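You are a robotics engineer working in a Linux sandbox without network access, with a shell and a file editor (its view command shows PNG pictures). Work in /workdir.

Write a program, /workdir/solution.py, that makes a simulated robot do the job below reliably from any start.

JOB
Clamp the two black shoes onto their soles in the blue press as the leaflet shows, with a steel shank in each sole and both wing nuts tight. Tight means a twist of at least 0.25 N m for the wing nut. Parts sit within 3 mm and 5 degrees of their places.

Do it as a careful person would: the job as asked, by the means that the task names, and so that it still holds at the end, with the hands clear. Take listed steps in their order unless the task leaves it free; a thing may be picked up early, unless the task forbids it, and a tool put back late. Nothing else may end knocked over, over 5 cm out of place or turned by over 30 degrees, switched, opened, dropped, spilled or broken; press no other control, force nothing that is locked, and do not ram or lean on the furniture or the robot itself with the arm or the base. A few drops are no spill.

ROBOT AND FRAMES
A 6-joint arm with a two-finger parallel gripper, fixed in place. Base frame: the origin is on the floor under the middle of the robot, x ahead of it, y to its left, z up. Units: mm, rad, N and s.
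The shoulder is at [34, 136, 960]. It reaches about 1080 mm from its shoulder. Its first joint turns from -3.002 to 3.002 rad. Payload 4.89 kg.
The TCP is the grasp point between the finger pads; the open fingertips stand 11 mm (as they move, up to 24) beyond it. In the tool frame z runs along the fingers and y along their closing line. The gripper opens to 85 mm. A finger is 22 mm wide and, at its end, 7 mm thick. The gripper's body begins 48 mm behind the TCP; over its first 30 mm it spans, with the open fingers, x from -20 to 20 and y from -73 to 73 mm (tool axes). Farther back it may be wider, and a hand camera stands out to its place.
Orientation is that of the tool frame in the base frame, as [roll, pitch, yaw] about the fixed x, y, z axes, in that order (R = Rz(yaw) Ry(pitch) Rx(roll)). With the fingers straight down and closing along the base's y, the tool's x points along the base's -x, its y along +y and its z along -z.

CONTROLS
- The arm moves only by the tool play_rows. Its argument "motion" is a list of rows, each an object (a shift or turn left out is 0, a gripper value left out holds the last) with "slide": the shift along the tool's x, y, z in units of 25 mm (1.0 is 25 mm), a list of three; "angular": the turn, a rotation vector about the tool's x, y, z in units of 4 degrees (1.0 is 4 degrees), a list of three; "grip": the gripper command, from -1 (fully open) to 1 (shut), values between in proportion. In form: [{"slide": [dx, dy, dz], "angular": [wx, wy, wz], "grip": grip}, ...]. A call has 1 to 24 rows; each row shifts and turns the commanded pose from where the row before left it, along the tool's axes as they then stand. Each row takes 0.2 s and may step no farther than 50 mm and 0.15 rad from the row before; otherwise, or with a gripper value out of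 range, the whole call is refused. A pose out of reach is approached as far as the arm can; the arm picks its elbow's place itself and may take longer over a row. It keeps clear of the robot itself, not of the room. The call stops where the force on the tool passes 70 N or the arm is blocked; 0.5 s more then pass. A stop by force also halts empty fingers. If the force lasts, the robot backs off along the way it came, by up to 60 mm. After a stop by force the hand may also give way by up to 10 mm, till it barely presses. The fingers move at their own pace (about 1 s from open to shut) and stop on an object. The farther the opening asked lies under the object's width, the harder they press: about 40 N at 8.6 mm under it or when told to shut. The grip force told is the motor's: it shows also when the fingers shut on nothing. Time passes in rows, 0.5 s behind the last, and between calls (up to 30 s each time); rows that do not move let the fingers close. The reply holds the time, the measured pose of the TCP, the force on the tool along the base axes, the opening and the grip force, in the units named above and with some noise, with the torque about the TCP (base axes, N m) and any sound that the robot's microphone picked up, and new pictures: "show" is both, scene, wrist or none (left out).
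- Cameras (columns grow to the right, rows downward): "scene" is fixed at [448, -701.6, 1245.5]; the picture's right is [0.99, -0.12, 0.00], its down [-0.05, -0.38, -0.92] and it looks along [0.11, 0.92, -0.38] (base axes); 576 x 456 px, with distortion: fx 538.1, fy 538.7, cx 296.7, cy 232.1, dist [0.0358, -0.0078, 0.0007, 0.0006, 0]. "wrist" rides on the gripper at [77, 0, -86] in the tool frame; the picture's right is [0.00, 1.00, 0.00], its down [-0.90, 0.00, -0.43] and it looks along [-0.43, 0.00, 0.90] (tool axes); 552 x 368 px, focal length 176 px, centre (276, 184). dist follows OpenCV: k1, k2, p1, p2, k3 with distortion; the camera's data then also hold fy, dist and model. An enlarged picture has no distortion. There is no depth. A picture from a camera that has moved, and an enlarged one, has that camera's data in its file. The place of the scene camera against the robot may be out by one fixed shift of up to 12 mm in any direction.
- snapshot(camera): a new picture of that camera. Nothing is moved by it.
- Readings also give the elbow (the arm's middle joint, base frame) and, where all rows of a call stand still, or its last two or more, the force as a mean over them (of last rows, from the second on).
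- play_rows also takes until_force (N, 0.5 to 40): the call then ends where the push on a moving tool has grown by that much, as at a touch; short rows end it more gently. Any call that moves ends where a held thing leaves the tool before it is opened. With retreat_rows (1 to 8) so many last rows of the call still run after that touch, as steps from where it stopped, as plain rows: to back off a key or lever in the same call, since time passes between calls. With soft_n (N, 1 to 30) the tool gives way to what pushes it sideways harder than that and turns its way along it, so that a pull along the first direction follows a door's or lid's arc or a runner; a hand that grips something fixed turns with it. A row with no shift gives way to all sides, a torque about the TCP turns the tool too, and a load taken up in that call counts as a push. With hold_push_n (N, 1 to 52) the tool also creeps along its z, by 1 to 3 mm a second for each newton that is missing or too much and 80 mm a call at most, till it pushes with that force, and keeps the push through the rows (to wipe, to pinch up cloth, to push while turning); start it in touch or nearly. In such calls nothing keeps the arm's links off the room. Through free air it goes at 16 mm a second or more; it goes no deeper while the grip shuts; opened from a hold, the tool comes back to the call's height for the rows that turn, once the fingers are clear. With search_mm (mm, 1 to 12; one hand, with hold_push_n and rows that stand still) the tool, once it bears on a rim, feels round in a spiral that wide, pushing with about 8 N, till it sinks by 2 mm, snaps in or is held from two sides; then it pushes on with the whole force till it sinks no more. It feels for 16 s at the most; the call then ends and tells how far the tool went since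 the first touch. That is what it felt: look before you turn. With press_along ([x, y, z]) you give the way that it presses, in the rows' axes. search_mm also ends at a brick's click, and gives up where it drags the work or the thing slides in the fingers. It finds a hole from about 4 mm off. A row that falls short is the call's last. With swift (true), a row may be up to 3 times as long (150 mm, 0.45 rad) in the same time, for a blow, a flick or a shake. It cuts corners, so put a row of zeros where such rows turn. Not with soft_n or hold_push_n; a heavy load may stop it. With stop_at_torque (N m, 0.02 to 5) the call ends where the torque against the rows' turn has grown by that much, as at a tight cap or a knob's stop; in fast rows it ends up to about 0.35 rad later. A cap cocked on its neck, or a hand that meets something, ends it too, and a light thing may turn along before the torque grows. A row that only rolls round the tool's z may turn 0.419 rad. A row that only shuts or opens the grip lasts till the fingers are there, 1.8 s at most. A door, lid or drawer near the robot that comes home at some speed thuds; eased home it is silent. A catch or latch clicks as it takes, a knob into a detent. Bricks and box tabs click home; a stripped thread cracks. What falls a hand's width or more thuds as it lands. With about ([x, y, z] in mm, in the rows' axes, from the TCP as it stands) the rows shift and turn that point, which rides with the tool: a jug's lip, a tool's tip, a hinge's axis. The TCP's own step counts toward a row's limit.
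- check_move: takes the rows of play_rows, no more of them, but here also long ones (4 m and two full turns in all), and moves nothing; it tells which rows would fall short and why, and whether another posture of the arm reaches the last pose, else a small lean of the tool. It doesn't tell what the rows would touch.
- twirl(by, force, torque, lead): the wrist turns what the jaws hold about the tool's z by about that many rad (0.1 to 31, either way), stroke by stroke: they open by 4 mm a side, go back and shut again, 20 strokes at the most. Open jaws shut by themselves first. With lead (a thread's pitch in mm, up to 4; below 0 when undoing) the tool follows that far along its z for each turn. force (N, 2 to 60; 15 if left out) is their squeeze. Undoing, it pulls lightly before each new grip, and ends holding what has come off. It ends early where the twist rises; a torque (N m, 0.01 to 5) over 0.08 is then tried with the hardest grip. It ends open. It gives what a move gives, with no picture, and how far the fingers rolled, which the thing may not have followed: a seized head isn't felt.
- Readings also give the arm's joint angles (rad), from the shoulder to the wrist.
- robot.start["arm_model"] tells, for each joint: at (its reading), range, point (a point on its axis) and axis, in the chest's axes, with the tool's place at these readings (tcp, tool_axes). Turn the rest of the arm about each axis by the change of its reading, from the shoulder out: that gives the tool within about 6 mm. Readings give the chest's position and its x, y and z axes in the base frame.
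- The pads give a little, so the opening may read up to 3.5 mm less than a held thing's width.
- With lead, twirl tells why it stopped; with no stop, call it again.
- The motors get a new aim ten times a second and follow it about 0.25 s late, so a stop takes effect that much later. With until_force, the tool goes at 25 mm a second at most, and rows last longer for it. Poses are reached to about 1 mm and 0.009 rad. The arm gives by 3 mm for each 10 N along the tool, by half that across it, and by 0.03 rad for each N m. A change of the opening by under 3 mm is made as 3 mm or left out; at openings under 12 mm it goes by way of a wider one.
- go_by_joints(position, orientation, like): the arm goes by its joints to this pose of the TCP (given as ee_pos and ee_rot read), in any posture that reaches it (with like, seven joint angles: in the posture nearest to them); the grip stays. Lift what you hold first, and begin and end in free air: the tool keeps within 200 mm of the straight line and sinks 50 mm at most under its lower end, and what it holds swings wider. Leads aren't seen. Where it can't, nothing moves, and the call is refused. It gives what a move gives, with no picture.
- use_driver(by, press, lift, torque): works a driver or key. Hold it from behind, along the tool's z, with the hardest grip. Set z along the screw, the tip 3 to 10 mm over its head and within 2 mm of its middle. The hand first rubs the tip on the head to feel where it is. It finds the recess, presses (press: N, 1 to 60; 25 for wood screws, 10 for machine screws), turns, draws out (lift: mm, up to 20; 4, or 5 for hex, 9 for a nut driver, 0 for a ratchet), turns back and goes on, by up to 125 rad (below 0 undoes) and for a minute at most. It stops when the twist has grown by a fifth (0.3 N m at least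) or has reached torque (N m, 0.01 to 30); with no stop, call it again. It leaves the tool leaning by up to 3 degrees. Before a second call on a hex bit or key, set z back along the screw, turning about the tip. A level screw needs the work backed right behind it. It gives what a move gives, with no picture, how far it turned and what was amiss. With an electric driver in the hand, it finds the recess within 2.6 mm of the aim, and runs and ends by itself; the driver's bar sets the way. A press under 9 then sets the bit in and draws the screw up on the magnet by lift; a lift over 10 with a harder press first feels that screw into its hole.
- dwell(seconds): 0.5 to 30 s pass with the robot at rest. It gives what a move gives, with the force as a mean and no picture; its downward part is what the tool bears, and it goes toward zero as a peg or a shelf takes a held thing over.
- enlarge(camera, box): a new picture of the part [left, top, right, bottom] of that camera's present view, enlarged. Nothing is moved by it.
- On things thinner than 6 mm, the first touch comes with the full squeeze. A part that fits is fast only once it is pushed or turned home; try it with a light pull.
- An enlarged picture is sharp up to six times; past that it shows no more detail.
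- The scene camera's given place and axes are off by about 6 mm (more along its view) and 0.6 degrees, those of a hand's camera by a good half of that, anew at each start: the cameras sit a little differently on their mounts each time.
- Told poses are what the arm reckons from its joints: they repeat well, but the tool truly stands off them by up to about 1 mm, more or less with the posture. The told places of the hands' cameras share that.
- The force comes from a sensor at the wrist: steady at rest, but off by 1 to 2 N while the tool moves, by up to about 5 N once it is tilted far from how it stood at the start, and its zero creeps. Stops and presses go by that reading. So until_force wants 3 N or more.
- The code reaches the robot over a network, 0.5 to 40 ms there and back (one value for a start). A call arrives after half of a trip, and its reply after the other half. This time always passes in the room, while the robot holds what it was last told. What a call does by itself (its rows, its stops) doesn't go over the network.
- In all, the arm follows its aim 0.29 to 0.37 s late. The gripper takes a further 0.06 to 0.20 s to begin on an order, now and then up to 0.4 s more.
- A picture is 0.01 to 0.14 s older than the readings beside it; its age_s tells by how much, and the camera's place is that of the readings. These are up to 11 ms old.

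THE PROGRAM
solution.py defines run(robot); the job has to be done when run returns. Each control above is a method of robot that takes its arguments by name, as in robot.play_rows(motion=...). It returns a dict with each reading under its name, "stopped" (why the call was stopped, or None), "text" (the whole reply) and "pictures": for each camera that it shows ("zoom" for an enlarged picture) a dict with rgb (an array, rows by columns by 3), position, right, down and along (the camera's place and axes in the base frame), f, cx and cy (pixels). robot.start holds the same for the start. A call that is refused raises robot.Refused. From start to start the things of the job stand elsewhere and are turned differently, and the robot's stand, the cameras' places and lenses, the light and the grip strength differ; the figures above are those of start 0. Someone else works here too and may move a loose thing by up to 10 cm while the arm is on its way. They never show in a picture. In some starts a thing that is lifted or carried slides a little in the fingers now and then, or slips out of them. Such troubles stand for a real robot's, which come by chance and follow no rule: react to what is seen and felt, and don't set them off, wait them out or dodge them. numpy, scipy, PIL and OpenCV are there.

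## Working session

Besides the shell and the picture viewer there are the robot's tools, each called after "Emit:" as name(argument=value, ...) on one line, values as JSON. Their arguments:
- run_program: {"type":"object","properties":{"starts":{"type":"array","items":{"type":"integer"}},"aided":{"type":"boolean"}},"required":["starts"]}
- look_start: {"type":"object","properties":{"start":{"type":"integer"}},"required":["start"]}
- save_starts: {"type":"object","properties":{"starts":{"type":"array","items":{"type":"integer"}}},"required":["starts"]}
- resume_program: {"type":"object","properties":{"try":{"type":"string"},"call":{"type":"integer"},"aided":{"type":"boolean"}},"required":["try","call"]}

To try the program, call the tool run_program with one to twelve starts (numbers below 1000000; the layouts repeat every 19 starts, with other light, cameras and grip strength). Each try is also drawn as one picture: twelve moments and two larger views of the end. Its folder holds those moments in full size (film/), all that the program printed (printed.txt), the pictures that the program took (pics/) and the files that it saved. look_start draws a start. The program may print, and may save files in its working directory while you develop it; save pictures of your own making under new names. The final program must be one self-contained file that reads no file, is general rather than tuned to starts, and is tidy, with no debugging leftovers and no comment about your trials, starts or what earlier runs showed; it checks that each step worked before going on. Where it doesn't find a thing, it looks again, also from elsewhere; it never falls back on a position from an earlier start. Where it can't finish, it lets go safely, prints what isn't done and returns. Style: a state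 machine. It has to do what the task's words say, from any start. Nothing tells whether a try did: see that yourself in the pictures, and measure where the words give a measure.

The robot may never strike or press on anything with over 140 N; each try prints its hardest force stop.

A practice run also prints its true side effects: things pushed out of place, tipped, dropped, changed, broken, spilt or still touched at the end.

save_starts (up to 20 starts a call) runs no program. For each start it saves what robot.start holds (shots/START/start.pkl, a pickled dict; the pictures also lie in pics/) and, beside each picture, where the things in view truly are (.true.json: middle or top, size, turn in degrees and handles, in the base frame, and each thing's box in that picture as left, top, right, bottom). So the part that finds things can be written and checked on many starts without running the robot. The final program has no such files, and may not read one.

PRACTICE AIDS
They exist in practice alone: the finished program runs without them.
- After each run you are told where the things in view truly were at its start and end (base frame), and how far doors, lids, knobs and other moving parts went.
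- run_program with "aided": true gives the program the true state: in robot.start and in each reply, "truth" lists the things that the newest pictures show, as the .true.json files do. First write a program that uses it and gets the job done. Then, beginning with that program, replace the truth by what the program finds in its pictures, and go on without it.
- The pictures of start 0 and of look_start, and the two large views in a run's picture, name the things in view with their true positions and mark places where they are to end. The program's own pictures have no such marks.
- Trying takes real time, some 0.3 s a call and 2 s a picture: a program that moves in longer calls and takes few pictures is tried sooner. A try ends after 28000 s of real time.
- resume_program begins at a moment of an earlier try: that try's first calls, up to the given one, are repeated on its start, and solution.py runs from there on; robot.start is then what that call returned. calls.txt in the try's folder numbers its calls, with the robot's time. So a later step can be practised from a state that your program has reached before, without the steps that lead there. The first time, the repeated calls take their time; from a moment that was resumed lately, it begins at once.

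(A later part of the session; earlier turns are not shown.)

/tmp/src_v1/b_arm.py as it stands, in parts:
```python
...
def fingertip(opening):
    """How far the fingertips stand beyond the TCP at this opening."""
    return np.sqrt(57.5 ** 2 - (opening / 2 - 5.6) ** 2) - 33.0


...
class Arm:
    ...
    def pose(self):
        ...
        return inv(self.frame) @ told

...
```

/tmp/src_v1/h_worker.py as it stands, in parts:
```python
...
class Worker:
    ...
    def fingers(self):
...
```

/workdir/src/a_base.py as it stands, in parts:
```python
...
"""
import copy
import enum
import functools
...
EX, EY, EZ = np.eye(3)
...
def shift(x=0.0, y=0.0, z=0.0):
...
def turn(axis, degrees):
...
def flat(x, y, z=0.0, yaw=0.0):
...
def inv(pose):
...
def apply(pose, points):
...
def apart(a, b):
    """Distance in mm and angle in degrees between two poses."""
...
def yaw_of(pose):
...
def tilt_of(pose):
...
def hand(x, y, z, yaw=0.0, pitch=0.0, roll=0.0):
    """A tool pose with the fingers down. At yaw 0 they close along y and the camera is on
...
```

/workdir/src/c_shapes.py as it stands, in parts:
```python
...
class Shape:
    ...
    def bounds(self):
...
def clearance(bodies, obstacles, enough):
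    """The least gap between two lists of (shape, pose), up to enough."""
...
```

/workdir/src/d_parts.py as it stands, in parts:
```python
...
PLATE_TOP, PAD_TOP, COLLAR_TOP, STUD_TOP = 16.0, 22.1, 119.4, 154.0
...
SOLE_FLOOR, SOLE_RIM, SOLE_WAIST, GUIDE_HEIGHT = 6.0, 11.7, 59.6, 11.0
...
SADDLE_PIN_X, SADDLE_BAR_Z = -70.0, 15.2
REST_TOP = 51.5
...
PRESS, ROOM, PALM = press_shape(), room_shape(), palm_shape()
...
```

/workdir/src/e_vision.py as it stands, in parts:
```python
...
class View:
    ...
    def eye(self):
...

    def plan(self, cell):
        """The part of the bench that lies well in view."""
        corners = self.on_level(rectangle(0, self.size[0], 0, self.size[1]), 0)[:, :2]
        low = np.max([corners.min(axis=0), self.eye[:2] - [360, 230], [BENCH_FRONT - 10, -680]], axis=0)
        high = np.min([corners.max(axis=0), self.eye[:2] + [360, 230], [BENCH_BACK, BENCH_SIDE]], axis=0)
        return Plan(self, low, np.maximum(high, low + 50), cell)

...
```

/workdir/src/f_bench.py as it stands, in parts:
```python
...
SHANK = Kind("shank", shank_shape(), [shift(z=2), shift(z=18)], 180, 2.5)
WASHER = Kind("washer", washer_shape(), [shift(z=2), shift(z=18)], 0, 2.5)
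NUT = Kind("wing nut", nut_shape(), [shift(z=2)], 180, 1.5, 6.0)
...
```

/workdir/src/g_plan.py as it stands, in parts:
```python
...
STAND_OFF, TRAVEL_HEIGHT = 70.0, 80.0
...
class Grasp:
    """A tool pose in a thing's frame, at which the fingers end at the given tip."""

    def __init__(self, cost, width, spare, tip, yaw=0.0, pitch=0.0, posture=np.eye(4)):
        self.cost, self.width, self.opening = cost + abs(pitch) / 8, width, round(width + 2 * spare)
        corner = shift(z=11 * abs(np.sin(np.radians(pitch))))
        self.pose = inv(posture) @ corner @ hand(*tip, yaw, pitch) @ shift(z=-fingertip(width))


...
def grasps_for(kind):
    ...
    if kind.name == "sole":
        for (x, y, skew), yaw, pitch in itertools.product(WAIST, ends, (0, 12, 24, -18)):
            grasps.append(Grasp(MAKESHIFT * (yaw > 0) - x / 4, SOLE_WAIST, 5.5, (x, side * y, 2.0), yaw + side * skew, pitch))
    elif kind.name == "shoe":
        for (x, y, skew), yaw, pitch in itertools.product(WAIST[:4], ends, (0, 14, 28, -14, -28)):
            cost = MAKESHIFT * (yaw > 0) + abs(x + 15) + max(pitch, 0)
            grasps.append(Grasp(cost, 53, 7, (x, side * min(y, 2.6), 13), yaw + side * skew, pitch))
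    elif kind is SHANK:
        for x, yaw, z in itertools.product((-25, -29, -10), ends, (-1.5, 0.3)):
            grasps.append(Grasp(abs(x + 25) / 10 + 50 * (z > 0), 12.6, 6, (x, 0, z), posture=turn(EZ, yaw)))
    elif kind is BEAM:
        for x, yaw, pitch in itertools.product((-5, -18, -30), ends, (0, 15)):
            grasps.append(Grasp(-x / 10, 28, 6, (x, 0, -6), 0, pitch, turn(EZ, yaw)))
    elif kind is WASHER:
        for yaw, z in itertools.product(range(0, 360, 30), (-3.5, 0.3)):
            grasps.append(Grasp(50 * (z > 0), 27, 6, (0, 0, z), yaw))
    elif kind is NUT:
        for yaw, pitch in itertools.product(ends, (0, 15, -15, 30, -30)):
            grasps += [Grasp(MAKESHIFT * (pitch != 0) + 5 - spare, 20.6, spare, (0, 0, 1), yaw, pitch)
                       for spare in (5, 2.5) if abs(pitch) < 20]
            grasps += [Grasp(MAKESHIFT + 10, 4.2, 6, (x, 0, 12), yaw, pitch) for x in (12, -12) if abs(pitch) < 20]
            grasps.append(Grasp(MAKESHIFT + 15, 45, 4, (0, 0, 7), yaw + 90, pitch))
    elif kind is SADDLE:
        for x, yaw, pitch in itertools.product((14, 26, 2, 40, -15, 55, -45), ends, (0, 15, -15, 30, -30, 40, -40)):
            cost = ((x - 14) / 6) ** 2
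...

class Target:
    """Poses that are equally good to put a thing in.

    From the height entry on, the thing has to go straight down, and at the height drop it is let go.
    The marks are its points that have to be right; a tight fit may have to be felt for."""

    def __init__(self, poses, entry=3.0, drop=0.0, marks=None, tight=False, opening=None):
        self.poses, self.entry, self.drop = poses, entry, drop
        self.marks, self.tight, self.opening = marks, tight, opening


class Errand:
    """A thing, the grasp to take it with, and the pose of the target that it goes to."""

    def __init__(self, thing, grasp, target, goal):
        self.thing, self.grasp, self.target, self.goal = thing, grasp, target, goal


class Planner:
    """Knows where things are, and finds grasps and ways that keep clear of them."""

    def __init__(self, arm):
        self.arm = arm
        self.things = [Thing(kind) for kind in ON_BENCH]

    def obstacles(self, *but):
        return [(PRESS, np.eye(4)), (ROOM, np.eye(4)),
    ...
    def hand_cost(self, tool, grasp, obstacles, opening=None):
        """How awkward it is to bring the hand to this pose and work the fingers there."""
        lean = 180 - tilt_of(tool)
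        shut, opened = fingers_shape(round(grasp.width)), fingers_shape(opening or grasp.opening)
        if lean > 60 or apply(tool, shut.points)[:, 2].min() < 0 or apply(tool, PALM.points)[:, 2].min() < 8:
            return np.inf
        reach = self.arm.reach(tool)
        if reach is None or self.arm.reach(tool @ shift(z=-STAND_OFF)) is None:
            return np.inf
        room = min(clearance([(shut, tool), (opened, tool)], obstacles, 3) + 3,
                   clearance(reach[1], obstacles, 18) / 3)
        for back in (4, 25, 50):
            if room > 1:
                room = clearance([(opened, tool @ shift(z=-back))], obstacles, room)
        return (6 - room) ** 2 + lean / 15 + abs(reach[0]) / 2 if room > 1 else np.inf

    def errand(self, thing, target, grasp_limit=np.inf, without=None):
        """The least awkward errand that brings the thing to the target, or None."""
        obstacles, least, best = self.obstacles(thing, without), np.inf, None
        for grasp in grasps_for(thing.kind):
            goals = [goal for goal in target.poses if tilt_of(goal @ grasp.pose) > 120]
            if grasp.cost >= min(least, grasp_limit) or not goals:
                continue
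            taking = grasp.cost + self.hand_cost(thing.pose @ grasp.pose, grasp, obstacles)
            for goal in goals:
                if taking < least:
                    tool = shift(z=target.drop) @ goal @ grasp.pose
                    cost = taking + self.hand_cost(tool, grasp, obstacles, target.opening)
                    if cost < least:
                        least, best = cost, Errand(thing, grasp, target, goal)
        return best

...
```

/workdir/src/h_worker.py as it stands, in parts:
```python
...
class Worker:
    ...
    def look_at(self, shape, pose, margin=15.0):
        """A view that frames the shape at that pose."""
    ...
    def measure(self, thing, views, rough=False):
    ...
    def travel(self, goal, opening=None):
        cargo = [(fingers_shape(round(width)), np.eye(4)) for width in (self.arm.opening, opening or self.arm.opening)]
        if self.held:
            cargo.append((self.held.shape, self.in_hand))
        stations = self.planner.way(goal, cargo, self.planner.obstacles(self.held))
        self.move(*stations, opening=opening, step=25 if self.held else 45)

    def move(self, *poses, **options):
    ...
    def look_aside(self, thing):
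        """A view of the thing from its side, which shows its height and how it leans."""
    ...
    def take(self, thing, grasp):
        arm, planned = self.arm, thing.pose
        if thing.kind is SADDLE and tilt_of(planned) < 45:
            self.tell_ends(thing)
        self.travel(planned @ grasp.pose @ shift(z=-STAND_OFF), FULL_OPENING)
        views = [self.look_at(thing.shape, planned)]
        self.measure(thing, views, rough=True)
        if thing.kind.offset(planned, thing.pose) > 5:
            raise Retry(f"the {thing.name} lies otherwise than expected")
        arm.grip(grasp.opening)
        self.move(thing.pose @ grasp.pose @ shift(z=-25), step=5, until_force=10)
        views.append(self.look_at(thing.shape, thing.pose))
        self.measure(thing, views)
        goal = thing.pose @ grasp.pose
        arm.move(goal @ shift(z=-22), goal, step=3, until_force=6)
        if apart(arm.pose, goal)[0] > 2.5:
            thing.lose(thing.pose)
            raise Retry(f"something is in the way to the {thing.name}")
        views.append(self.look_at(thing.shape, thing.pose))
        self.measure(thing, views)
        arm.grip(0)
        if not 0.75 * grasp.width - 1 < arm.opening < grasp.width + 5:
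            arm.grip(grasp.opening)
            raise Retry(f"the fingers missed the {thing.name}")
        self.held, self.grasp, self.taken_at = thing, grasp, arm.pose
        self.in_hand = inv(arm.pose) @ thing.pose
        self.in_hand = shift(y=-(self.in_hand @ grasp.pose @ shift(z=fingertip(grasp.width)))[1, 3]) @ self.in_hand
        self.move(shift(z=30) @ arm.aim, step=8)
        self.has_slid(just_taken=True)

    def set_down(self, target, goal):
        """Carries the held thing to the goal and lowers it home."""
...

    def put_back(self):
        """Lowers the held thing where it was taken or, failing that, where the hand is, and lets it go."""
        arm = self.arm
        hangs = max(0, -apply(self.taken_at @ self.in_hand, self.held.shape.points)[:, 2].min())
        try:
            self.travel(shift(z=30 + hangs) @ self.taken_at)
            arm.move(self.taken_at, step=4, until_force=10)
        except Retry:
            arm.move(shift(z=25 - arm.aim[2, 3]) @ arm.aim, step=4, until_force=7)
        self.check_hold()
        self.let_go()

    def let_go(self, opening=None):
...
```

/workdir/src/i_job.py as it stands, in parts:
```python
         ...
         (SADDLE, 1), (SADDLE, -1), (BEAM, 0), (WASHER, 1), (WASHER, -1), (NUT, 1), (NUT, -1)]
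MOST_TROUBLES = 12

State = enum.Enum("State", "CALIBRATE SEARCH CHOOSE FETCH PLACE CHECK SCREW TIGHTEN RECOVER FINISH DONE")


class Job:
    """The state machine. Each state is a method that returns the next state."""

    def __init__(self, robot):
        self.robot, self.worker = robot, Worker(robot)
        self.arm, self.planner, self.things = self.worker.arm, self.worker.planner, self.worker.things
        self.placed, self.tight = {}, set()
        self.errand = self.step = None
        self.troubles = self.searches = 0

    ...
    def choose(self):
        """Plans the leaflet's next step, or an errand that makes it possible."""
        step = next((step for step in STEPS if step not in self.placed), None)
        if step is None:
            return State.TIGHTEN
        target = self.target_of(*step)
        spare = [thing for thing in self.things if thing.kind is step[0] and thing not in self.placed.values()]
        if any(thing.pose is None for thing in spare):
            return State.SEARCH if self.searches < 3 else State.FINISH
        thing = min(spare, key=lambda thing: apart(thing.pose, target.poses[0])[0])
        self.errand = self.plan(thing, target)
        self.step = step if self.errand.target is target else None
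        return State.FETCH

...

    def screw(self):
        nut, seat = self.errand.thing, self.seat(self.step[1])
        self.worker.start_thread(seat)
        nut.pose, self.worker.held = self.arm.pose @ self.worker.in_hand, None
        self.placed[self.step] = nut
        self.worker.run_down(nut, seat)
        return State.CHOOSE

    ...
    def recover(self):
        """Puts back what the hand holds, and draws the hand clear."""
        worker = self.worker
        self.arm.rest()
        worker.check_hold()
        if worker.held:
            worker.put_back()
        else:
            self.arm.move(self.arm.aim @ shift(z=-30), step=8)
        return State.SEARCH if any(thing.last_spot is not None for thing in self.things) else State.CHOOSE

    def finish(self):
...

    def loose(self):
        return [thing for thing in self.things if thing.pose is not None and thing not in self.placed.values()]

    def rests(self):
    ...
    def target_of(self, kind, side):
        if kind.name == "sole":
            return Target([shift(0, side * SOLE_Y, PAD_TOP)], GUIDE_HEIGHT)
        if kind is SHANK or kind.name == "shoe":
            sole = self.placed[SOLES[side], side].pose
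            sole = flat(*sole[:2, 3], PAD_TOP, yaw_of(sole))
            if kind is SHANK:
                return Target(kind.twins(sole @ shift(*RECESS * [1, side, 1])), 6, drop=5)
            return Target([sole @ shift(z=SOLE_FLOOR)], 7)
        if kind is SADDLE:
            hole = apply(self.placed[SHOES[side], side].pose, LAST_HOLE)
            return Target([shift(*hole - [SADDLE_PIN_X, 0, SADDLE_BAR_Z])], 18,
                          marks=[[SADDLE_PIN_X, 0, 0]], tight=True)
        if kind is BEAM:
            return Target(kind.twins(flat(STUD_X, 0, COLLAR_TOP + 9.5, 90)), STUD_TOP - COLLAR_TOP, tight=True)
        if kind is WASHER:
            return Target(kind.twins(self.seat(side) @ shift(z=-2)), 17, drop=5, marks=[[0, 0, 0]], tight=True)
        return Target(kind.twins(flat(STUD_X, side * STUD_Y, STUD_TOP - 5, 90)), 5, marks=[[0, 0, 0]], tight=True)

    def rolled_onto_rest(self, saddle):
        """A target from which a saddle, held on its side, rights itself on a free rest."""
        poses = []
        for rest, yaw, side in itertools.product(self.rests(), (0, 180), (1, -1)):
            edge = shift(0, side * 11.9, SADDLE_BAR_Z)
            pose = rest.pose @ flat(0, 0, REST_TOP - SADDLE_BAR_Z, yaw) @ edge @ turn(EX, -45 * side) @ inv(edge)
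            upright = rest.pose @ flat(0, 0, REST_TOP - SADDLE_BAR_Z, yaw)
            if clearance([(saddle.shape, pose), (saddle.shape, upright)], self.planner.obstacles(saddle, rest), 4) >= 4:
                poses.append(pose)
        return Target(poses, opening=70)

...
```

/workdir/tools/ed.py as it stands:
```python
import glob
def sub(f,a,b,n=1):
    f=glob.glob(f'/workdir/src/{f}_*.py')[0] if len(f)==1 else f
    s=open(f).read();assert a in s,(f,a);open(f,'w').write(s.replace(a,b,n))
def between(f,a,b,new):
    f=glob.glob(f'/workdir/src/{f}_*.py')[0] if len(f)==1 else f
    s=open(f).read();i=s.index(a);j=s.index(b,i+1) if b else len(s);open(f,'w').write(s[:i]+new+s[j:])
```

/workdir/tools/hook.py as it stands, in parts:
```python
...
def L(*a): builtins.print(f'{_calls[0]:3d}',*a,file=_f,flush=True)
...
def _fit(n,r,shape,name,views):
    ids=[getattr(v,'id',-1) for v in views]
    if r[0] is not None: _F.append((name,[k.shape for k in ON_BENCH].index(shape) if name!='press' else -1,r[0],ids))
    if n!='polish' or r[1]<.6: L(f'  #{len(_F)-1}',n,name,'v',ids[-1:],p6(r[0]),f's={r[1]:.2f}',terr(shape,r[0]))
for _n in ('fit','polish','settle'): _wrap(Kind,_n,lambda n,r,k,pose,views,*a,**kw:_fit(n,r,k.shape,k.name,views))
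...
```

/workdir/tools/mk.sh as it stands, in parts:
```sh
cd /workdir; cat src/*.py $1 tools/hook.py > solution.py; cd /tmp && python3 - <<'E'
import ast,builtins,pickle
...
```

View /workdir/v/a.png

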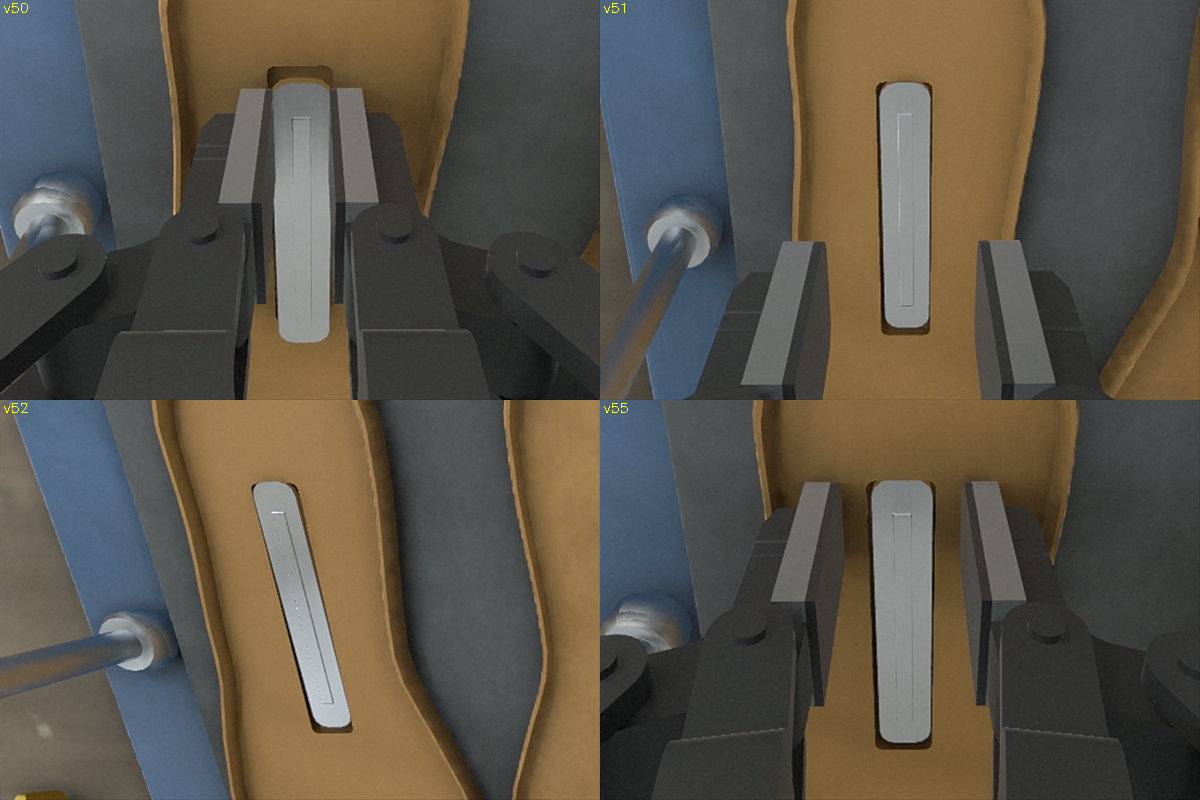

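```bash
cd /workdir; nproc; ls -la --time-style=full-iso runs/024_start16 runs/024_start12 | cut -c24-; ls runs/024_start16/pics | wc -l; bash tools/lg.sh 024_start16 1398 1490 170 | grep -v "==" | head -90
```

```text
2


nt     4096 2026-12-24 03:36:36.864841771 +0000 .
nt     4096 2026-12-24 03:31:18.700856059 +0000 ..
nt     6354 1970-01-01 00:00:00.000000000 +0000 calls.txt
nt     4096 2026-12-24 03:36:36.840841772 +0000 film
nt  1381328 1970-01-01 00:00:00.000000000 +0000 film.png
nt    15476 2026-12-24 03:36:23.483219458 +0000 log.txt
nt     4096 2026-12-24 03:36:21.620041244 +0000 pics
nt       44 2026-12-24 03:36:23.483219458 +0000 printed.txt
nt    86695 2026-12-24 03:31:18.707468834 +0000 solution.py
nt 19029694 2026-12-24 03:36:23.492842372 +0000 views.pkl



nt     4096 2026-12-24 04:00:53.596776351 +0000 .
nt     4096 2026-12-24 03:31:18.700856059 +0000 ..
nt    38053 1970-01-01 00:00:00.000000000 +0000 calls.txt
nt     4096 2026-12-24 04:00:53.480776356 +0000 film
nt  1429868 1970-01-01 00:00:00.000000000 +0000 film.png
nt   109782 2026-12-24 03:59:44.766433594 +0000 log.txt
nt    24576 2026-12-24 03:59:42.998116495 +0000 pics
nt        8 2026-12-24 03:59:44.768779442 +0000 printed.txt
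nt    86695 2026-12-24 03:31:18.652488069 +0000 solution.py
nt 69000737 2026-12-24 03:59:44.840779439 +0000 views.pkl
704
1398 #419 settle wing nut v [328] 59.8 239.9 -0.9 0 0 0.2 s=0.78 | err [ 0.2 -0.2 -1.2] 0.2 tilt 0
1398 TAKE wing nut 59.8 239.9 -0.9 0 0 0.2 tool 59.8 239.9 24.4 0 0 0.2 w 20.6 cpu 230
1401 #421 settle wing nut v [329] 60.2 240.3 -1.7 0 0 0.2 s=0.77 | err [ 0.6 0.2 -2. ] 0.3 tilt 0
1402 play 60.2 240.0 94.0 0.0 0.4 0.1 w 31.6 ff 0.0 F [-0.6 0.1 0.3] M [-0.01, -0.1, 0.02] 
1403 play uf10 60.3 240.1 48.1 0.0 0.4 0.1 w 31.6 ff 0.1 F [-0.5 -0.1 0.3] M [0.04, -0.08, 0.02] 
1405 #422 settle wing nut v [330] 59.6 240.4 0.2 0 0.0 0.2 s=0.70 | err [-0. 0.3 -0.1] 0.3 tilt 0
1406 play uf6 59.1 239.5 25.1 -0.4 -0.2 0.1 w 31.6 ff 0.0 F [-0.4 -0.1 0.2] M [0.04, -0.04, 0.02] 
1408 #423 settle wing nut v [331] 59.7 240.3 0.0 0 0.0 0.2 s=0.70 | err [ 0. 0.2 -0.3] 0.2 tilt 0
1409 play 59.1 239.5 25.3 -0.4 -0.2 0.1 w 20.3 ff 38.6 F [-0.3 -0.1 0.5] M [0.07, -0.06, 0.03] 
1412 #424 held 0.69 0.2 [-0.3 0.0 0.4 -0.1 -0.6 0.0] wing nut v [332] 59.8 240.1 29.5 0.0 0 0.0 s=0.68 | err [ 0.2 0. -0.8] 0.1 tilt 0
1415 #425 held 0.62 0.1 [-0.2 0.0 0.4 -0.1 -0.2 0.0] wing nut v [333] -19.8 116.2 183.5 0.0 0.1 -89.7 s=0.62 | err [-0.8 -0.2 -0.8] 0.3 tilt 0
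1416 play uf10 -20.2 116.4 185.9 -0.4 -0.2 -89.7 w 20.3 ff 39.1 F [ 0.2 -0.2 0.5] M [0.06, 0.01, 0.03] 
1422 #426 held 0.64 0.1 [-0.3 0.0 0.4 -0.2 -0.2 0] wing nut v [334] -19.5 116.2 156.7 -0.1 -0.2 -90.2 s=0.63 | err [-0.4 -0.2 -0.6] -0.2 tilt 0
1423 play uf7 -18.9 116.7 174.2 -0.5 -0.3 -90.2 w 20.3 ff 38.5 F [-0.8 -0.6 1. ] M [0.11, -0.12, 0.02] STOP6
1425 play {'hold_push_n': 5, 'stop_at_torque': 0.3} -19.0 117.3 172.7 -0.9 -0.5 -88.6 w 18.7 ff 38.3 F [5.4 0.8 3.2] M [0.13, -0.3, 0.05] 
1426 play uf5 -19.0 117.3 172.7 -0.8 -0.6 -88.4 w 18.7 ff 39.0 F [ 3.2 0.5 -0.2] M [0.09, -0.21, -0.03] STOP3
1427 play uf3 -19.0 117.3 172.7 -0.8 -0.6 -87.8 w 18.7 ff 38.9 F [ 0.3 -0.6 -0.9] M [0.09, -0.11, 0.01] STOP1
1428 play -19.0 117.3 172.7 -0.8 -0.6 -88.3 w 58.1 ff 0.0 F [-0.7 -0.5 -0.1] M [0.05, -0.08, 0.02] 
1431 play -19.3 116.5 173.2 0.1 0.2 91.7 w 18.7 ff 39.6 F [ 0.4 -0.1 0.1] M [0.03, -0.14, 0.04] 
1432 play {'stop_at_torque': 0.2} -19.5 115.7 172.4 0.4 0.4 -88.4 w 18.7 ff 38.7 F [4.8 0.4 0.5] M [0, -0.03, 0.05] 
1433 play -19.7 115.9 172.4 -0.1 0.3 -88.5 w 58.1 ff 0.2 F [0.2 0.1 0.2] M [0.03, -0.08, 0.01] 
1436 play -19.4 115.8 172.9 0.1 -0.3 91.4 w 18.7 ff 38.7 F [1.1 0.1 0. ] M [0.08, -0.08, 0.03] 
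1437 play {'stop_at_torque': 0.2} -19.5 116.2 172.1 0.2 -0.1 -88.5 w 18.7 ff 38.4 F [4.5 0.4 0.3] M [0.11, -0.01, 0.07] 
1438 play -19.5 116.2 172.2 0.2 -0.1 -88.5 w 58.1 ff 0.1 F [ 0.1 -0.4 0.3] M [0.11, 0.01, 0.03] 
1441 play -19.3 116.2 173.1 0.1 -0.1 91.4 w 18.7 ff 38.9 F [ 0.8 0.3 -0.1] M [-0.03, -0.16, 0.03] 
1442 NEWPOS wing nut [-19. 116.5 156.9] -110 0
1442 play {'stop_at_torque': 0.2} -19.4 115.8 172.3 0.3 0.2 -88.5 w 18.7 ff 39.0 F [ 5.1 -0.1 -0.1] M [0.09, -0.09, 0.05] 
1443 play -19.3 115.7 172.3 0.3 0.1 -88.5 w 58.1 ff 0.1 F [-0.2 -0.4 -0.2] M [0.03, -0.07, 0.01] 
1446 play -19.2 115.8 172.4 -0.1 -0.2 91.4 w 18.7 ff 38.9 F [ 0.5 -0.1 -0. ] M [-0.02, -0.12, 0.02] 
1447 play {'stop_at_torque': 0.2} -19.1 116.2 171.8 -0.1 -0.2 -88.6 w 18.7 ff 38.7 F [ 3.3 0.6 -0. ] M [0.04, 0.01, 0.06] 
1448 play -20.2 116.0 172.6 -0.1 -0.2 -88.6 w 58.1 ff 0.1 F [ 0.6 0.2 -0.3] M [-0.01, 0.01, 0.01] 
1451 play -19.1 116.1 173.3 0.1 -0.2 91.2 w 18.7 ff 38.9 F [ 0.9 -0.4 -0.3] M [0.08, -0.15, 0.02] 
1452 play {'stop_at_torque': 0.2} -19.4 115.7 172.6 0.4 -0.1 -88.8 w 18.7 ff 38.6 F [ 3.7 1. -0.7] M [0.07, -0.1, 0.05] 
1453 play -19.4 115.7 172.6 0.4 -0.1 -88.9 w 58.1 ff 0.1 F [-0.1 -0.2 -0.6] M [0.04, -0.04, 0.02] 
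1456 play -19.4 115.7 173.0 0.0 -0.1 91.3 w 18.7 ff 38.2 F [-0. -0.2 0.1] M [0, -0.14, 0.03] 
1457 play {'stop_at_torque': 0.2} -19.3 116.3 172.3 0 -0.1 -89.0 w 18.7 ff 38.8 F [3. 0.9 0.4] M [0.03, -0.04, 0.06] 
1458 play -20.2 116.2 172.4 0 -0.1 -89.0 w 58.1 ff 0.0 F [ 0.5 -0.1 -0.2] M [0.08, -0.02, 0.03] 
1461 play -19.5 116.3 172.9 -0.1 0.1 90.9 w 18.7 ff 38.1 F [ 0.9 -0.2 -0.3] M [0.06, -0.13, 0.02] 
1462 NEWPOS wing nut [-19. 116.5 153.9] -111 0
1462 play {'stop_at_torque': 0.2} -19.3 116.0 172.0 0.4 0 -88.9 w 18.7 ff 39.1 F [ 4.3 0.6 -0. ] M [-0.05, -0.11, 0.06] 
1463 play -19.2 116.0 172.0 0.3 0 -88.9 w 58.1 ff 0.0 F [-0.4 0. 0.2] M [-0.01, -0.06, 0.02] 
1466 play -19.5 115.7 173.3 -0.1 0.0 91.0 w 18.7 ff 38.8 F [ 0.1 -0.1 -0.1] M [0.03, -0.11, 0.03] 
1467 play {'stop_at_torque': 0.2} -19.0 116.5 172.8 -0.1 0 -89.0 w 18.7 ff 39.1 F [ 3. -0.1 -0.4] M [0.14, -0.03, 0.06] 
1468 play -20.2 116.1 172.7 -0.1 -0.1 -89.0 w 58.1 ff 0.1 F [ 0.4 -0.2 -0.3] M [0.07, 0.01, 0.03] 
1471 play -19.3 116.3 172.1 0.1 -0.1 90.8 w 18.7 ff 38.9 F [ 1.3 -0.1 0.2] M [0.05, -0.05, 0.02] 
1472 play {'stop_at_torque': 0.2} -19.2 116.0 171.5 0.2 -0.3 -88.8 w 18.7 ff 39.1 F [ 4.2 1.3 -0.9] M [0.02, -0.04, 0.06] 
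1473 play -19.1 116.0 171.6 0.2 -0.3 -88.8 w 58.1 ff 0.0 F [-0.3 -0. -0.5] M [0.01, -0.04, 0.03] 
1476 play -19.2 116.0 171.7 -0.2 -0.1 90.8 w 18.7 ff 39.0 F [ 1. -0.5 0. ] M [0.07, -0.16, 0.03] 
1477 play {'stop_at_torque': 0.2} -19.2 116.0 171.0 0.3 0 -89.2 w 18.7 ff 38.9 F [ 4.8 0.4 -0.3] M [0.08, -0.08, 0.06] 
1478 play -19.2 116.0 171.1 0.2 0 -89.3 w 58.1 ff 0.1 F [-0.4 -0.6 -0.2] M [0.14, -0.11, 0] 
1481 play -19.1 116.0 171.8 -0.1 -0.1 90.8 w 18.7 ff 39.0 F [ 0.5 -0.3 -0.2] M [0.04, -0.14, 0.02] 
1482 NEWPOS wing nut [-19. 116.5 150.9] -71 0
1482 play {'stop_at_torque': 0.2} -19.4 116.2 171.2 0.3 -0.1 -47.9 w 18.7 ff 38.4 F [-0.7 0.3 0.6] M [0.09, -0.13, -0.18] stopped in row 19: the torque grew by the amount
1483 play -19.4 116.2 171.2 0.3 -0.1 -47.3 w 58.1 ff 0.1 F [-1. -0.5 -0. ] M [0.14, -0.14, 0.02] 
1486 #427 fit wing nut v [335] -19.4 116.3 140.3 -0.1 0.1 121.9 s=0.46 | err [-0.4 -0.2 -0. ] 12.9 tilt 0
1486 #428 fit wing nut v [335] -19.5 116.4 140.5 -0.3 0.2 143.6 s=0.37 | err [-0.5 -0.1 0.2] 34.6 tilt 0
1486 #429 fit wing nut v [335] -19.6 116.5 140.7 -0.2 0.4 152.6 s=0.35 | err [-0.6 0. 0.4] 43.7 tilt 0
1486 #430 fit wing nut v [335] -19.5 116.4 140.5 -0.1 0.5 165.8 s=0.36 | err [-0.5 -0.1 0.2] 56.9 tilt 0
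1486 #431 fit wing nut v [335] -19.6 116.5 140.7 -0.1 0.7 176.4 s=0.39 | err [-0.7 -0. 0.4] 67.5 tilt 0
1486 #432 fit wing nut v [335] -19.5 116.4 140.6 0 0.4 -158.6 s=0.38 | err [-0.5 -0.1 0.3] -87.5 tilt 0
1486 #433 fit wing nut v [335] -19.4 116.3 140.4 0.1 0.3 -155.9 s=0.39 | err [-0.5 -0.1 0.1] -84.8 tilt 0
1486 #434 fit wing nut v [335] -19.4 116.2 140.2 0.0 0.3 -147.6 s=0.37 | err [-0.4 -0.2 -0.1] -76.5 tilt 0
1486 #435 fit wing nut v [335] -19.3 116.2 140.2 0.0 0.3 -147.5 s=0.36 | err [-0.4 -0.3 -0.1] -76.5 tilt 0
1486 #436 fit wing nut v [335] -19.4 116.4 140.4 0.3 0.3 -108.2 s=0.38 | err [-0.4 -0.1 0.1] -37.2 tilt 0
1486 #437 fit wing nut v [335] -19.7 116.7 141.2 0.3 -0.2 -93.8 s=0.42 | err [-0.7 0.3 0.9] -22.8 tilt 0
1486 #438 fit wing nut v [335] -19.5 116.5 140.7 0.2 0 -84.5 s=0.46 | err [-0.5 0. 0.4] -13.5 tilt 0
1486 #439 fit wing nut v [335] -19.2 116.1 139.7 0.0 0.1 -70.8 s=0.64 | err [-0.2 -0.4 -0.6] 0.3 tilt 0
1486 #440 fit wing nut v [335] -19.2 116.1 139.7 0.0 0.0 -70.8 s=0.64 | err [-0.2 -0.4 -0.6] 0.3 tilt 0
1486 #441 fit wing nut v [335] -19.2 116.1 139.7 0.0 0 -70.8 s=0.64 | err [-0.2 -0.4 -0.6] 0.3 tilt 0
1486 #443 settle wing nut v [335] -19.2 116.0 139.5 0 0 -70.8 s=0.64 | err [-0.1 -0.5 -0.8] 0.3 tilt 0
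1486 TAKE wing nut -5.2 -300.9 0.5 0 0.3 -179.7 tool -5.3 -300.9 25.8 0.0 -0.3 0.3 w 20.6 cpu 233
1489 #445 settle wing nut v [336] -4.4 -301.0 -2.0 0.0 0.0 179.9 s=0.74 | err [ 0.3 0.4 -2.3] 0.0 tilt 0
1490 play -6.2 -301.0 95.5 -0.2 -0.1 -0.1 w 30.8 ff 0.1 F [-0.6 -0.7 -0.1] M [0.16, -0.11, 0.02] 
```

```bash
cd /workdir; bash tools/lg.sh 024_start16 1573 1692 170 | grep -v "== \| fit " | head -50; tail -130 runs/024_start16/calls.txt | head -5; python3 tools/sv.py 024_start16 3 400 v335 v342 v343 v344 v345 v346
```

```text
1573 NEWPOS wing nut [ -19.3 -115.5 150.9] -73 0
1573 play {'stop_at_torque': 0.2} -19.7 -115.8 171.1 -0.1 -0.2 -50.4 w 18.7 ff 39.0 F [-1. -0.7 -0.4] M [0.13, -0.16, -0.21] stopped in row 19: the torque grew by the amo
1574 play -19.7 -115.8 171.1 -0.1 -0.2 -49.9 w 58.1 ff 0.1 F [-0.9 -0.9 -0.4] M [0.16, -0.13, 0] 
1577 #467 settle wing nut v [342] -19.7 -115.8 139.8 0 0.0 -73.3 s=0.66 | err [-0.4 -0.4 -0.5] -0.2 tilt 0
1579 play uf8 -19.5 -115.5 166.5 -0.1 -0.1 106.5 w 58.1 ff 0.1 F [-0.6 -0.8 -0.4] M [0.13, -0.11, 0.02] 
1581 play -19.8 -115.7 166.7 -0.1 -0.1 106.9 w 20.3 ff 37.8 F [-2. -0.8 0.1] M [0.02, -0.21, 0.05] 
1616 play -19.7 -115.7 166.5 0.0 0.2 55.7 w 58.1 ff 0.1 F [-1.4 0. -0.1] M [-0.01, -0.23, 0.02] 
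1619 #484 settle wing nut v [343] -19.9 -116.1 140.0 0 0.0 91.1 s=0.64 | err [-0.6 -0.6 -0.3] 0.2 tilt 0
1619 PRINT the right wing nut bears 0.58 N m
1621 play uf8 -18.5 116.5 165.0 -0.1 -0.2 108.5 w 58.1 ff 0.2 F [-1.2 -0.1 0. ] M [0.03, -0.18, 0.02] 
1623 play -19.3 116.0 165.1 0.0 -0.2 108.5 w 20.3 ff 38.5 F [-3.2 -1. -0.1] M [0.09, -0.13, 0.02] 
1656 play -18.3 116.4 165.8 -0.2 -0.4 60.6 w 58.1 ff 0.1 F [-1.3 -0.4 -1.1] M [0.07, -0.1, 0] 
1659 #501 settle wing nut v [344] -19.1 116.1 139.8 0.0 0 -83.9 s=0.66 | err [-0.1 -0.4 -0.5] 0.2 tilt 0
1659 PRINT the left wing nut bears 0.53 N m
1661 play uf8 -20.6 -115.9 165.9 0 0.0 90.8 w 58.1 ff 0.0 F [-1.6 -0.4 -0.4] M [0.09, -0.25, 0.01] 
1663 play -19.6 -115.6 166.4 -0.2 0.1 90.9 w 20.3 ff 38.6 F [ 0.9 -0.5 -0.4] M [0.03, -0.37, 0.02] 
1688 play -19.8 -116.0 166.2 -0.3 0.1 55.6 w 58.1 ff 0.0 F [-0.3 -0.5 -0.6] M [0.09, -0.08, 0.02] 
1691 #518 settle wing nut v [345] -19.7 -116.0 140.1 0 0.0 90.0 s=0.63 | err [-0.4 -0.5 -0.2] 0.1 tilt 0
1691 PRINT the right wing nut bears 0.50 N m
1692 PRINT Done.
1692 cpu 238
1563 2387.1 s play_rows
1564 2389.8 s play_rows
1565 2395.2 s play_rows
1566 2396.4 s play_rows
1567 2398.4 s play_rowsTraceback (most recent call last):
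  File "/workdir/tools/sv.py", line 9, in <module>
    im=overlay(mkview(V[vi]),it,w/552,crop=False);cv2.putText(im,a,(3,12),0,.45,(255,255,0));ims.append(im)
                      ~^^^^
IndexError: list index out of range
```

```bash
cd /workdir; python3 - <<'E'
import sys;sys.path.insert(0,'tools')
from ed import *
# grasps: thin things are felt for
sub('g','''    """A tool pose in a thing's frame, at which the fingers end at the given tip."""

    def __init__(self, cost, width, spare, tip, yaw=0.0, pitch=0.0, posture=np.eye(4)):
        self.cost, self.width, self.opening = cost + abs(pitch) / 8, width, round(width + 2 * spare)
''','''    """A tool pose in a thing's frame, at which the fingers end at the given tip.

    Beside a thin thing the fingers go deeper by dig, or until they touch what it lies on."""

    def __init__(self, cost, width, spare, tip, yaw=0.0, pitch=0.0, posture=np.eye(4), dig=0.0):
        self.cost, self.width, self.opening, self.dig = cost + abs(pitch) / 8, width, round(width + 2 * spare), dig
''')
sub('g','''        for x, yaw, z in itertools.product((-25, -29, -10), ends, (-1.5, 0.3)):
            grasps.append(Grasp(abs(x + 25) / 10 + 50 * (z > 0), 12.6, 6, (x, 0, z), posture=turn(EZ, yaw)))
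''','''        for x, yaw in itertools.product((-25, -29, -10), ends):
            grasps.append(Grasp(abs(x + 25) / 10, 12.6, 6, (x, 0, 1), posture=turn(EZ, yaw), dig=2.7))
''')
sub('g','''        for yaw, z in itertools.product(range(0, 360, 30), (-3.5, 0.3)):
            grasps.append(Grasp(50 * (z > 0), 27, 6, (0, 0, z), yaw))
''','''        grasps = [Grasp(0, 27, 6, (0, 0, 1), yaw, dig=4.5) for yaw in range(0, 360, 30)]
''')
sub('g',"[:, 2].min() < 0 or apply(tool, PALM","[:, 2].min() < -2 or apply(tool, PALM")
sub('h','''        arm.move(goal @ shift(z=-22), goal, step=3, until_force=6)
        if apart(arm.pose, goal)[0] > 2.5:
''','''        arm.move(goal @ shift(z=-22), goal @ shift(z=grasp.dig), step=3, until_force=6)
        if (inv(goal) @ arm.pose)[2, 3] < -2.5:
''')
between('g','class Target:','class Planner:','''class Target:
    """Poses that are equally good to put a thing in, and those that it then comes to rest in.

    From the height entry on, the thing has to go straight down, and at the height drop it is let go.
    The marks are its points that have to be right; a tight fit may have to be felt for."""

    def __init__(self, poses, entry=3.0, drop=0.0, marks=None, tight=False, opening=None, outcomes=None):
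        self.poses, self.outcomes, self.entry, self.drop = poses, outcomes or poses, entry, drop
        self.marks, self.tight, self.opening = marks, tight, opening

    def miss(self, thing):
        """The thing's pose as seen from the nearest of the target's poses."""
        return min((inv(pose) @ thing.pose for pose in self.poses), key=lambda miss: abs(yaw_of(miss)))


Errand = collections.namedtuple("Errand", "thing grasp target goal outcome")


''')
sub('a','import copy\n','import collections\nimport copy\n')
sub('g','''            goals = [goal for goal in target.poses if tilt_of(goal @ grasp.pose) > 120]
''','''            goals = [pair for pair in zip(target.poses, target.outcomes) if tilt_of(pair[0] @ grasp.pose) > 120]
''')
sub('g',"            for goal in goals:\n","            for goal, outcome in goals:\n")
sub('g',"Errand(thing, grasp, target, goal)","Errand(thing, grasp, target, goal, outcome)")
sub('i','FETCH PLACE CHECK SCREW','FETCH PLACE CHECK NUDGE SCREW')
sub('i','MOST_TROUBLES = 12','MOST_TROUBLES, MOST_ERRANDS = 12, 8')
sub('i','self.troubles = self.searches = 0','self.troubles = self.searches = self.errands = 0')
between('i',"        thing = min(spare,","    def screw(",'''        self.thing = thing = min(spare, key=lambda thing: apart(thing.pose, target.poses[0])[0])
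        miss = target.miss(thing)
        if sits_well(thing.kind, miss):
            self.finish_step(step, thing)
            return State.CHOOSE
        self.errands += 1
        if self.errands > MOST_ERRANDS:
            return State.FINISH
        if thing.kind is SHANK and np.all(np.abs(miss[:3, 3]) < [12, 1.5, 3]) and self.errands % 3:
            self.errand = Errand(thing, None, target, thing.pose @ inv(miss), thing.pose @ inv(miss))
            return State.NUDGE
        self.errand = self.plan(thing, target)
        self.thing, self.step = self.errand.thing, step if self.errand.target is target else None
        return State.FETCH

    def fetch(self):
        self.worker.take(self.errand.thing, self.errand.grasp)
        return State.PLACE

    def place(self):
        errand = self.errand
        self.worker.set_down(errand.target, errand.goal)
        if self.step and errand.thing.kind is NUT:
            return State.SCREW
        self.worker.let_go(errand.target.opening)
        errand.thing.pose = errand.outcome
        return State.CHECK

    def check(self):
        """Measures, from above and from the side, how the thing that was handled lies now."""
        thing = self.thing
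        views = [self.worker.look_at(thing.shape, thing.pose), self.worker.look_aside(thing)]
        self.worker.measure(thing, views, rough=True)
        return State.CHOOSE

    def nudge(self):
        self.worker.nudge(self.thing, self.errand.goal)
        return State.CHECK

''')
sub('i',"        self.placed[self.step] = nut\n","        self.finish_step(self.step, nut)\n")
sub('i',"self.errand = self.step = None","self.thing = self.errand = self.step = None")
sub('i','''        return State.SEARCH if any(thing.last_spot is not None for thing in self.things) else State.CHOOSE
''','''        if any(thing.last_spot is not None for thing in self.things):
            return State.SEARCH
        return State.CHECK if self.thing in self.loose() else State.CHOOSE
''')
sub('i','''    def loose(self):''','''    def finish_step(self, step, thing):
        self.placed[step] = thing
        self.troubles = self.searches = self.errands = 0

    def loose(self):''')
sub('i','''class Job:''','''def sits_well(kind, miss):
    """Whether a thing that misses its target by this pose needs no more work."""
    level = tilt_of(miss) < (1.2 if kind is SHANK else 3)
    straight = abs(yaw_of(miss)) < 3.5 or kind is WASHER
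    return kind is not NUT and level and straight and np.linalg.norm(miss[:3, 3]) < 2.2


class Job:''')
sub('i',"6, drop=5)","2, drop=5)")
between('i','        poses = []\n        for rest, yaw','    def plan(','''        poses, outcomes = [], []
        for rest, yaw, side in itertools.product(self.rests(), (0, 180), (1, -1)):
            edge = shift(0, side * 11.9, SADDLE_BAR_Z)
            upright = rest.pose @ flat(0, 0, REST_TOP - SADDLE_BAR_Z, yaw)
            rolled = upright @ edge @ turn(EX, -45 * side) @ inv(edge)
            if clearance([(saddle.shape, rolled), (saddle.shape, upright)], self.planner.obstacles(saddle, rest), 4) >= 4:
                poses.append(rolled)
                outcomes.append(upright)
        return Target(poses, opening=70, outcomes=outcomes)

''')
sub('h','''    def put_back(self):''','''    def nudge(self, shank, home):
        """Wipes a shank's raised end off the edge of the recess with the shut fingers."""
        arm, end = self.arm, np.copysign(shank.shape.bounds[1, 0] + 11, shank.pose[2, 0])
        height = PAD_TOP + SOLE_FLOOR + fingertip(0)
        start = hand(*apply(shank.pose, [1.1 * end, 0, 0])[:2], height)
        self.travel(shift(z=20) @ start, 0)
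        arm.move(shift(z=-2) @ start, step=2, until_force=4)
        arm.move(shift(*apply(home, [0.98 * end, 0, 0])[:2] - start[:2, 3]) @ arm.aim, step=1, until_force=8)
        self.move(shift(z=STAND_OFF) @ arm.aim, step=20)

    def put_back(self):''')
sub('h',"(self.arm.opening, opening or self.arm.opening)]","(self.arm.opening, opening) if width is not None]")
sub('tools/hook.py',"    if n!='polish' or r[1]<.6: L(","    if n!='fit' and (n!='polish' or r[1]<.6): L(")
E
bash tools/mk.sh
```

```text
smoke ok
```

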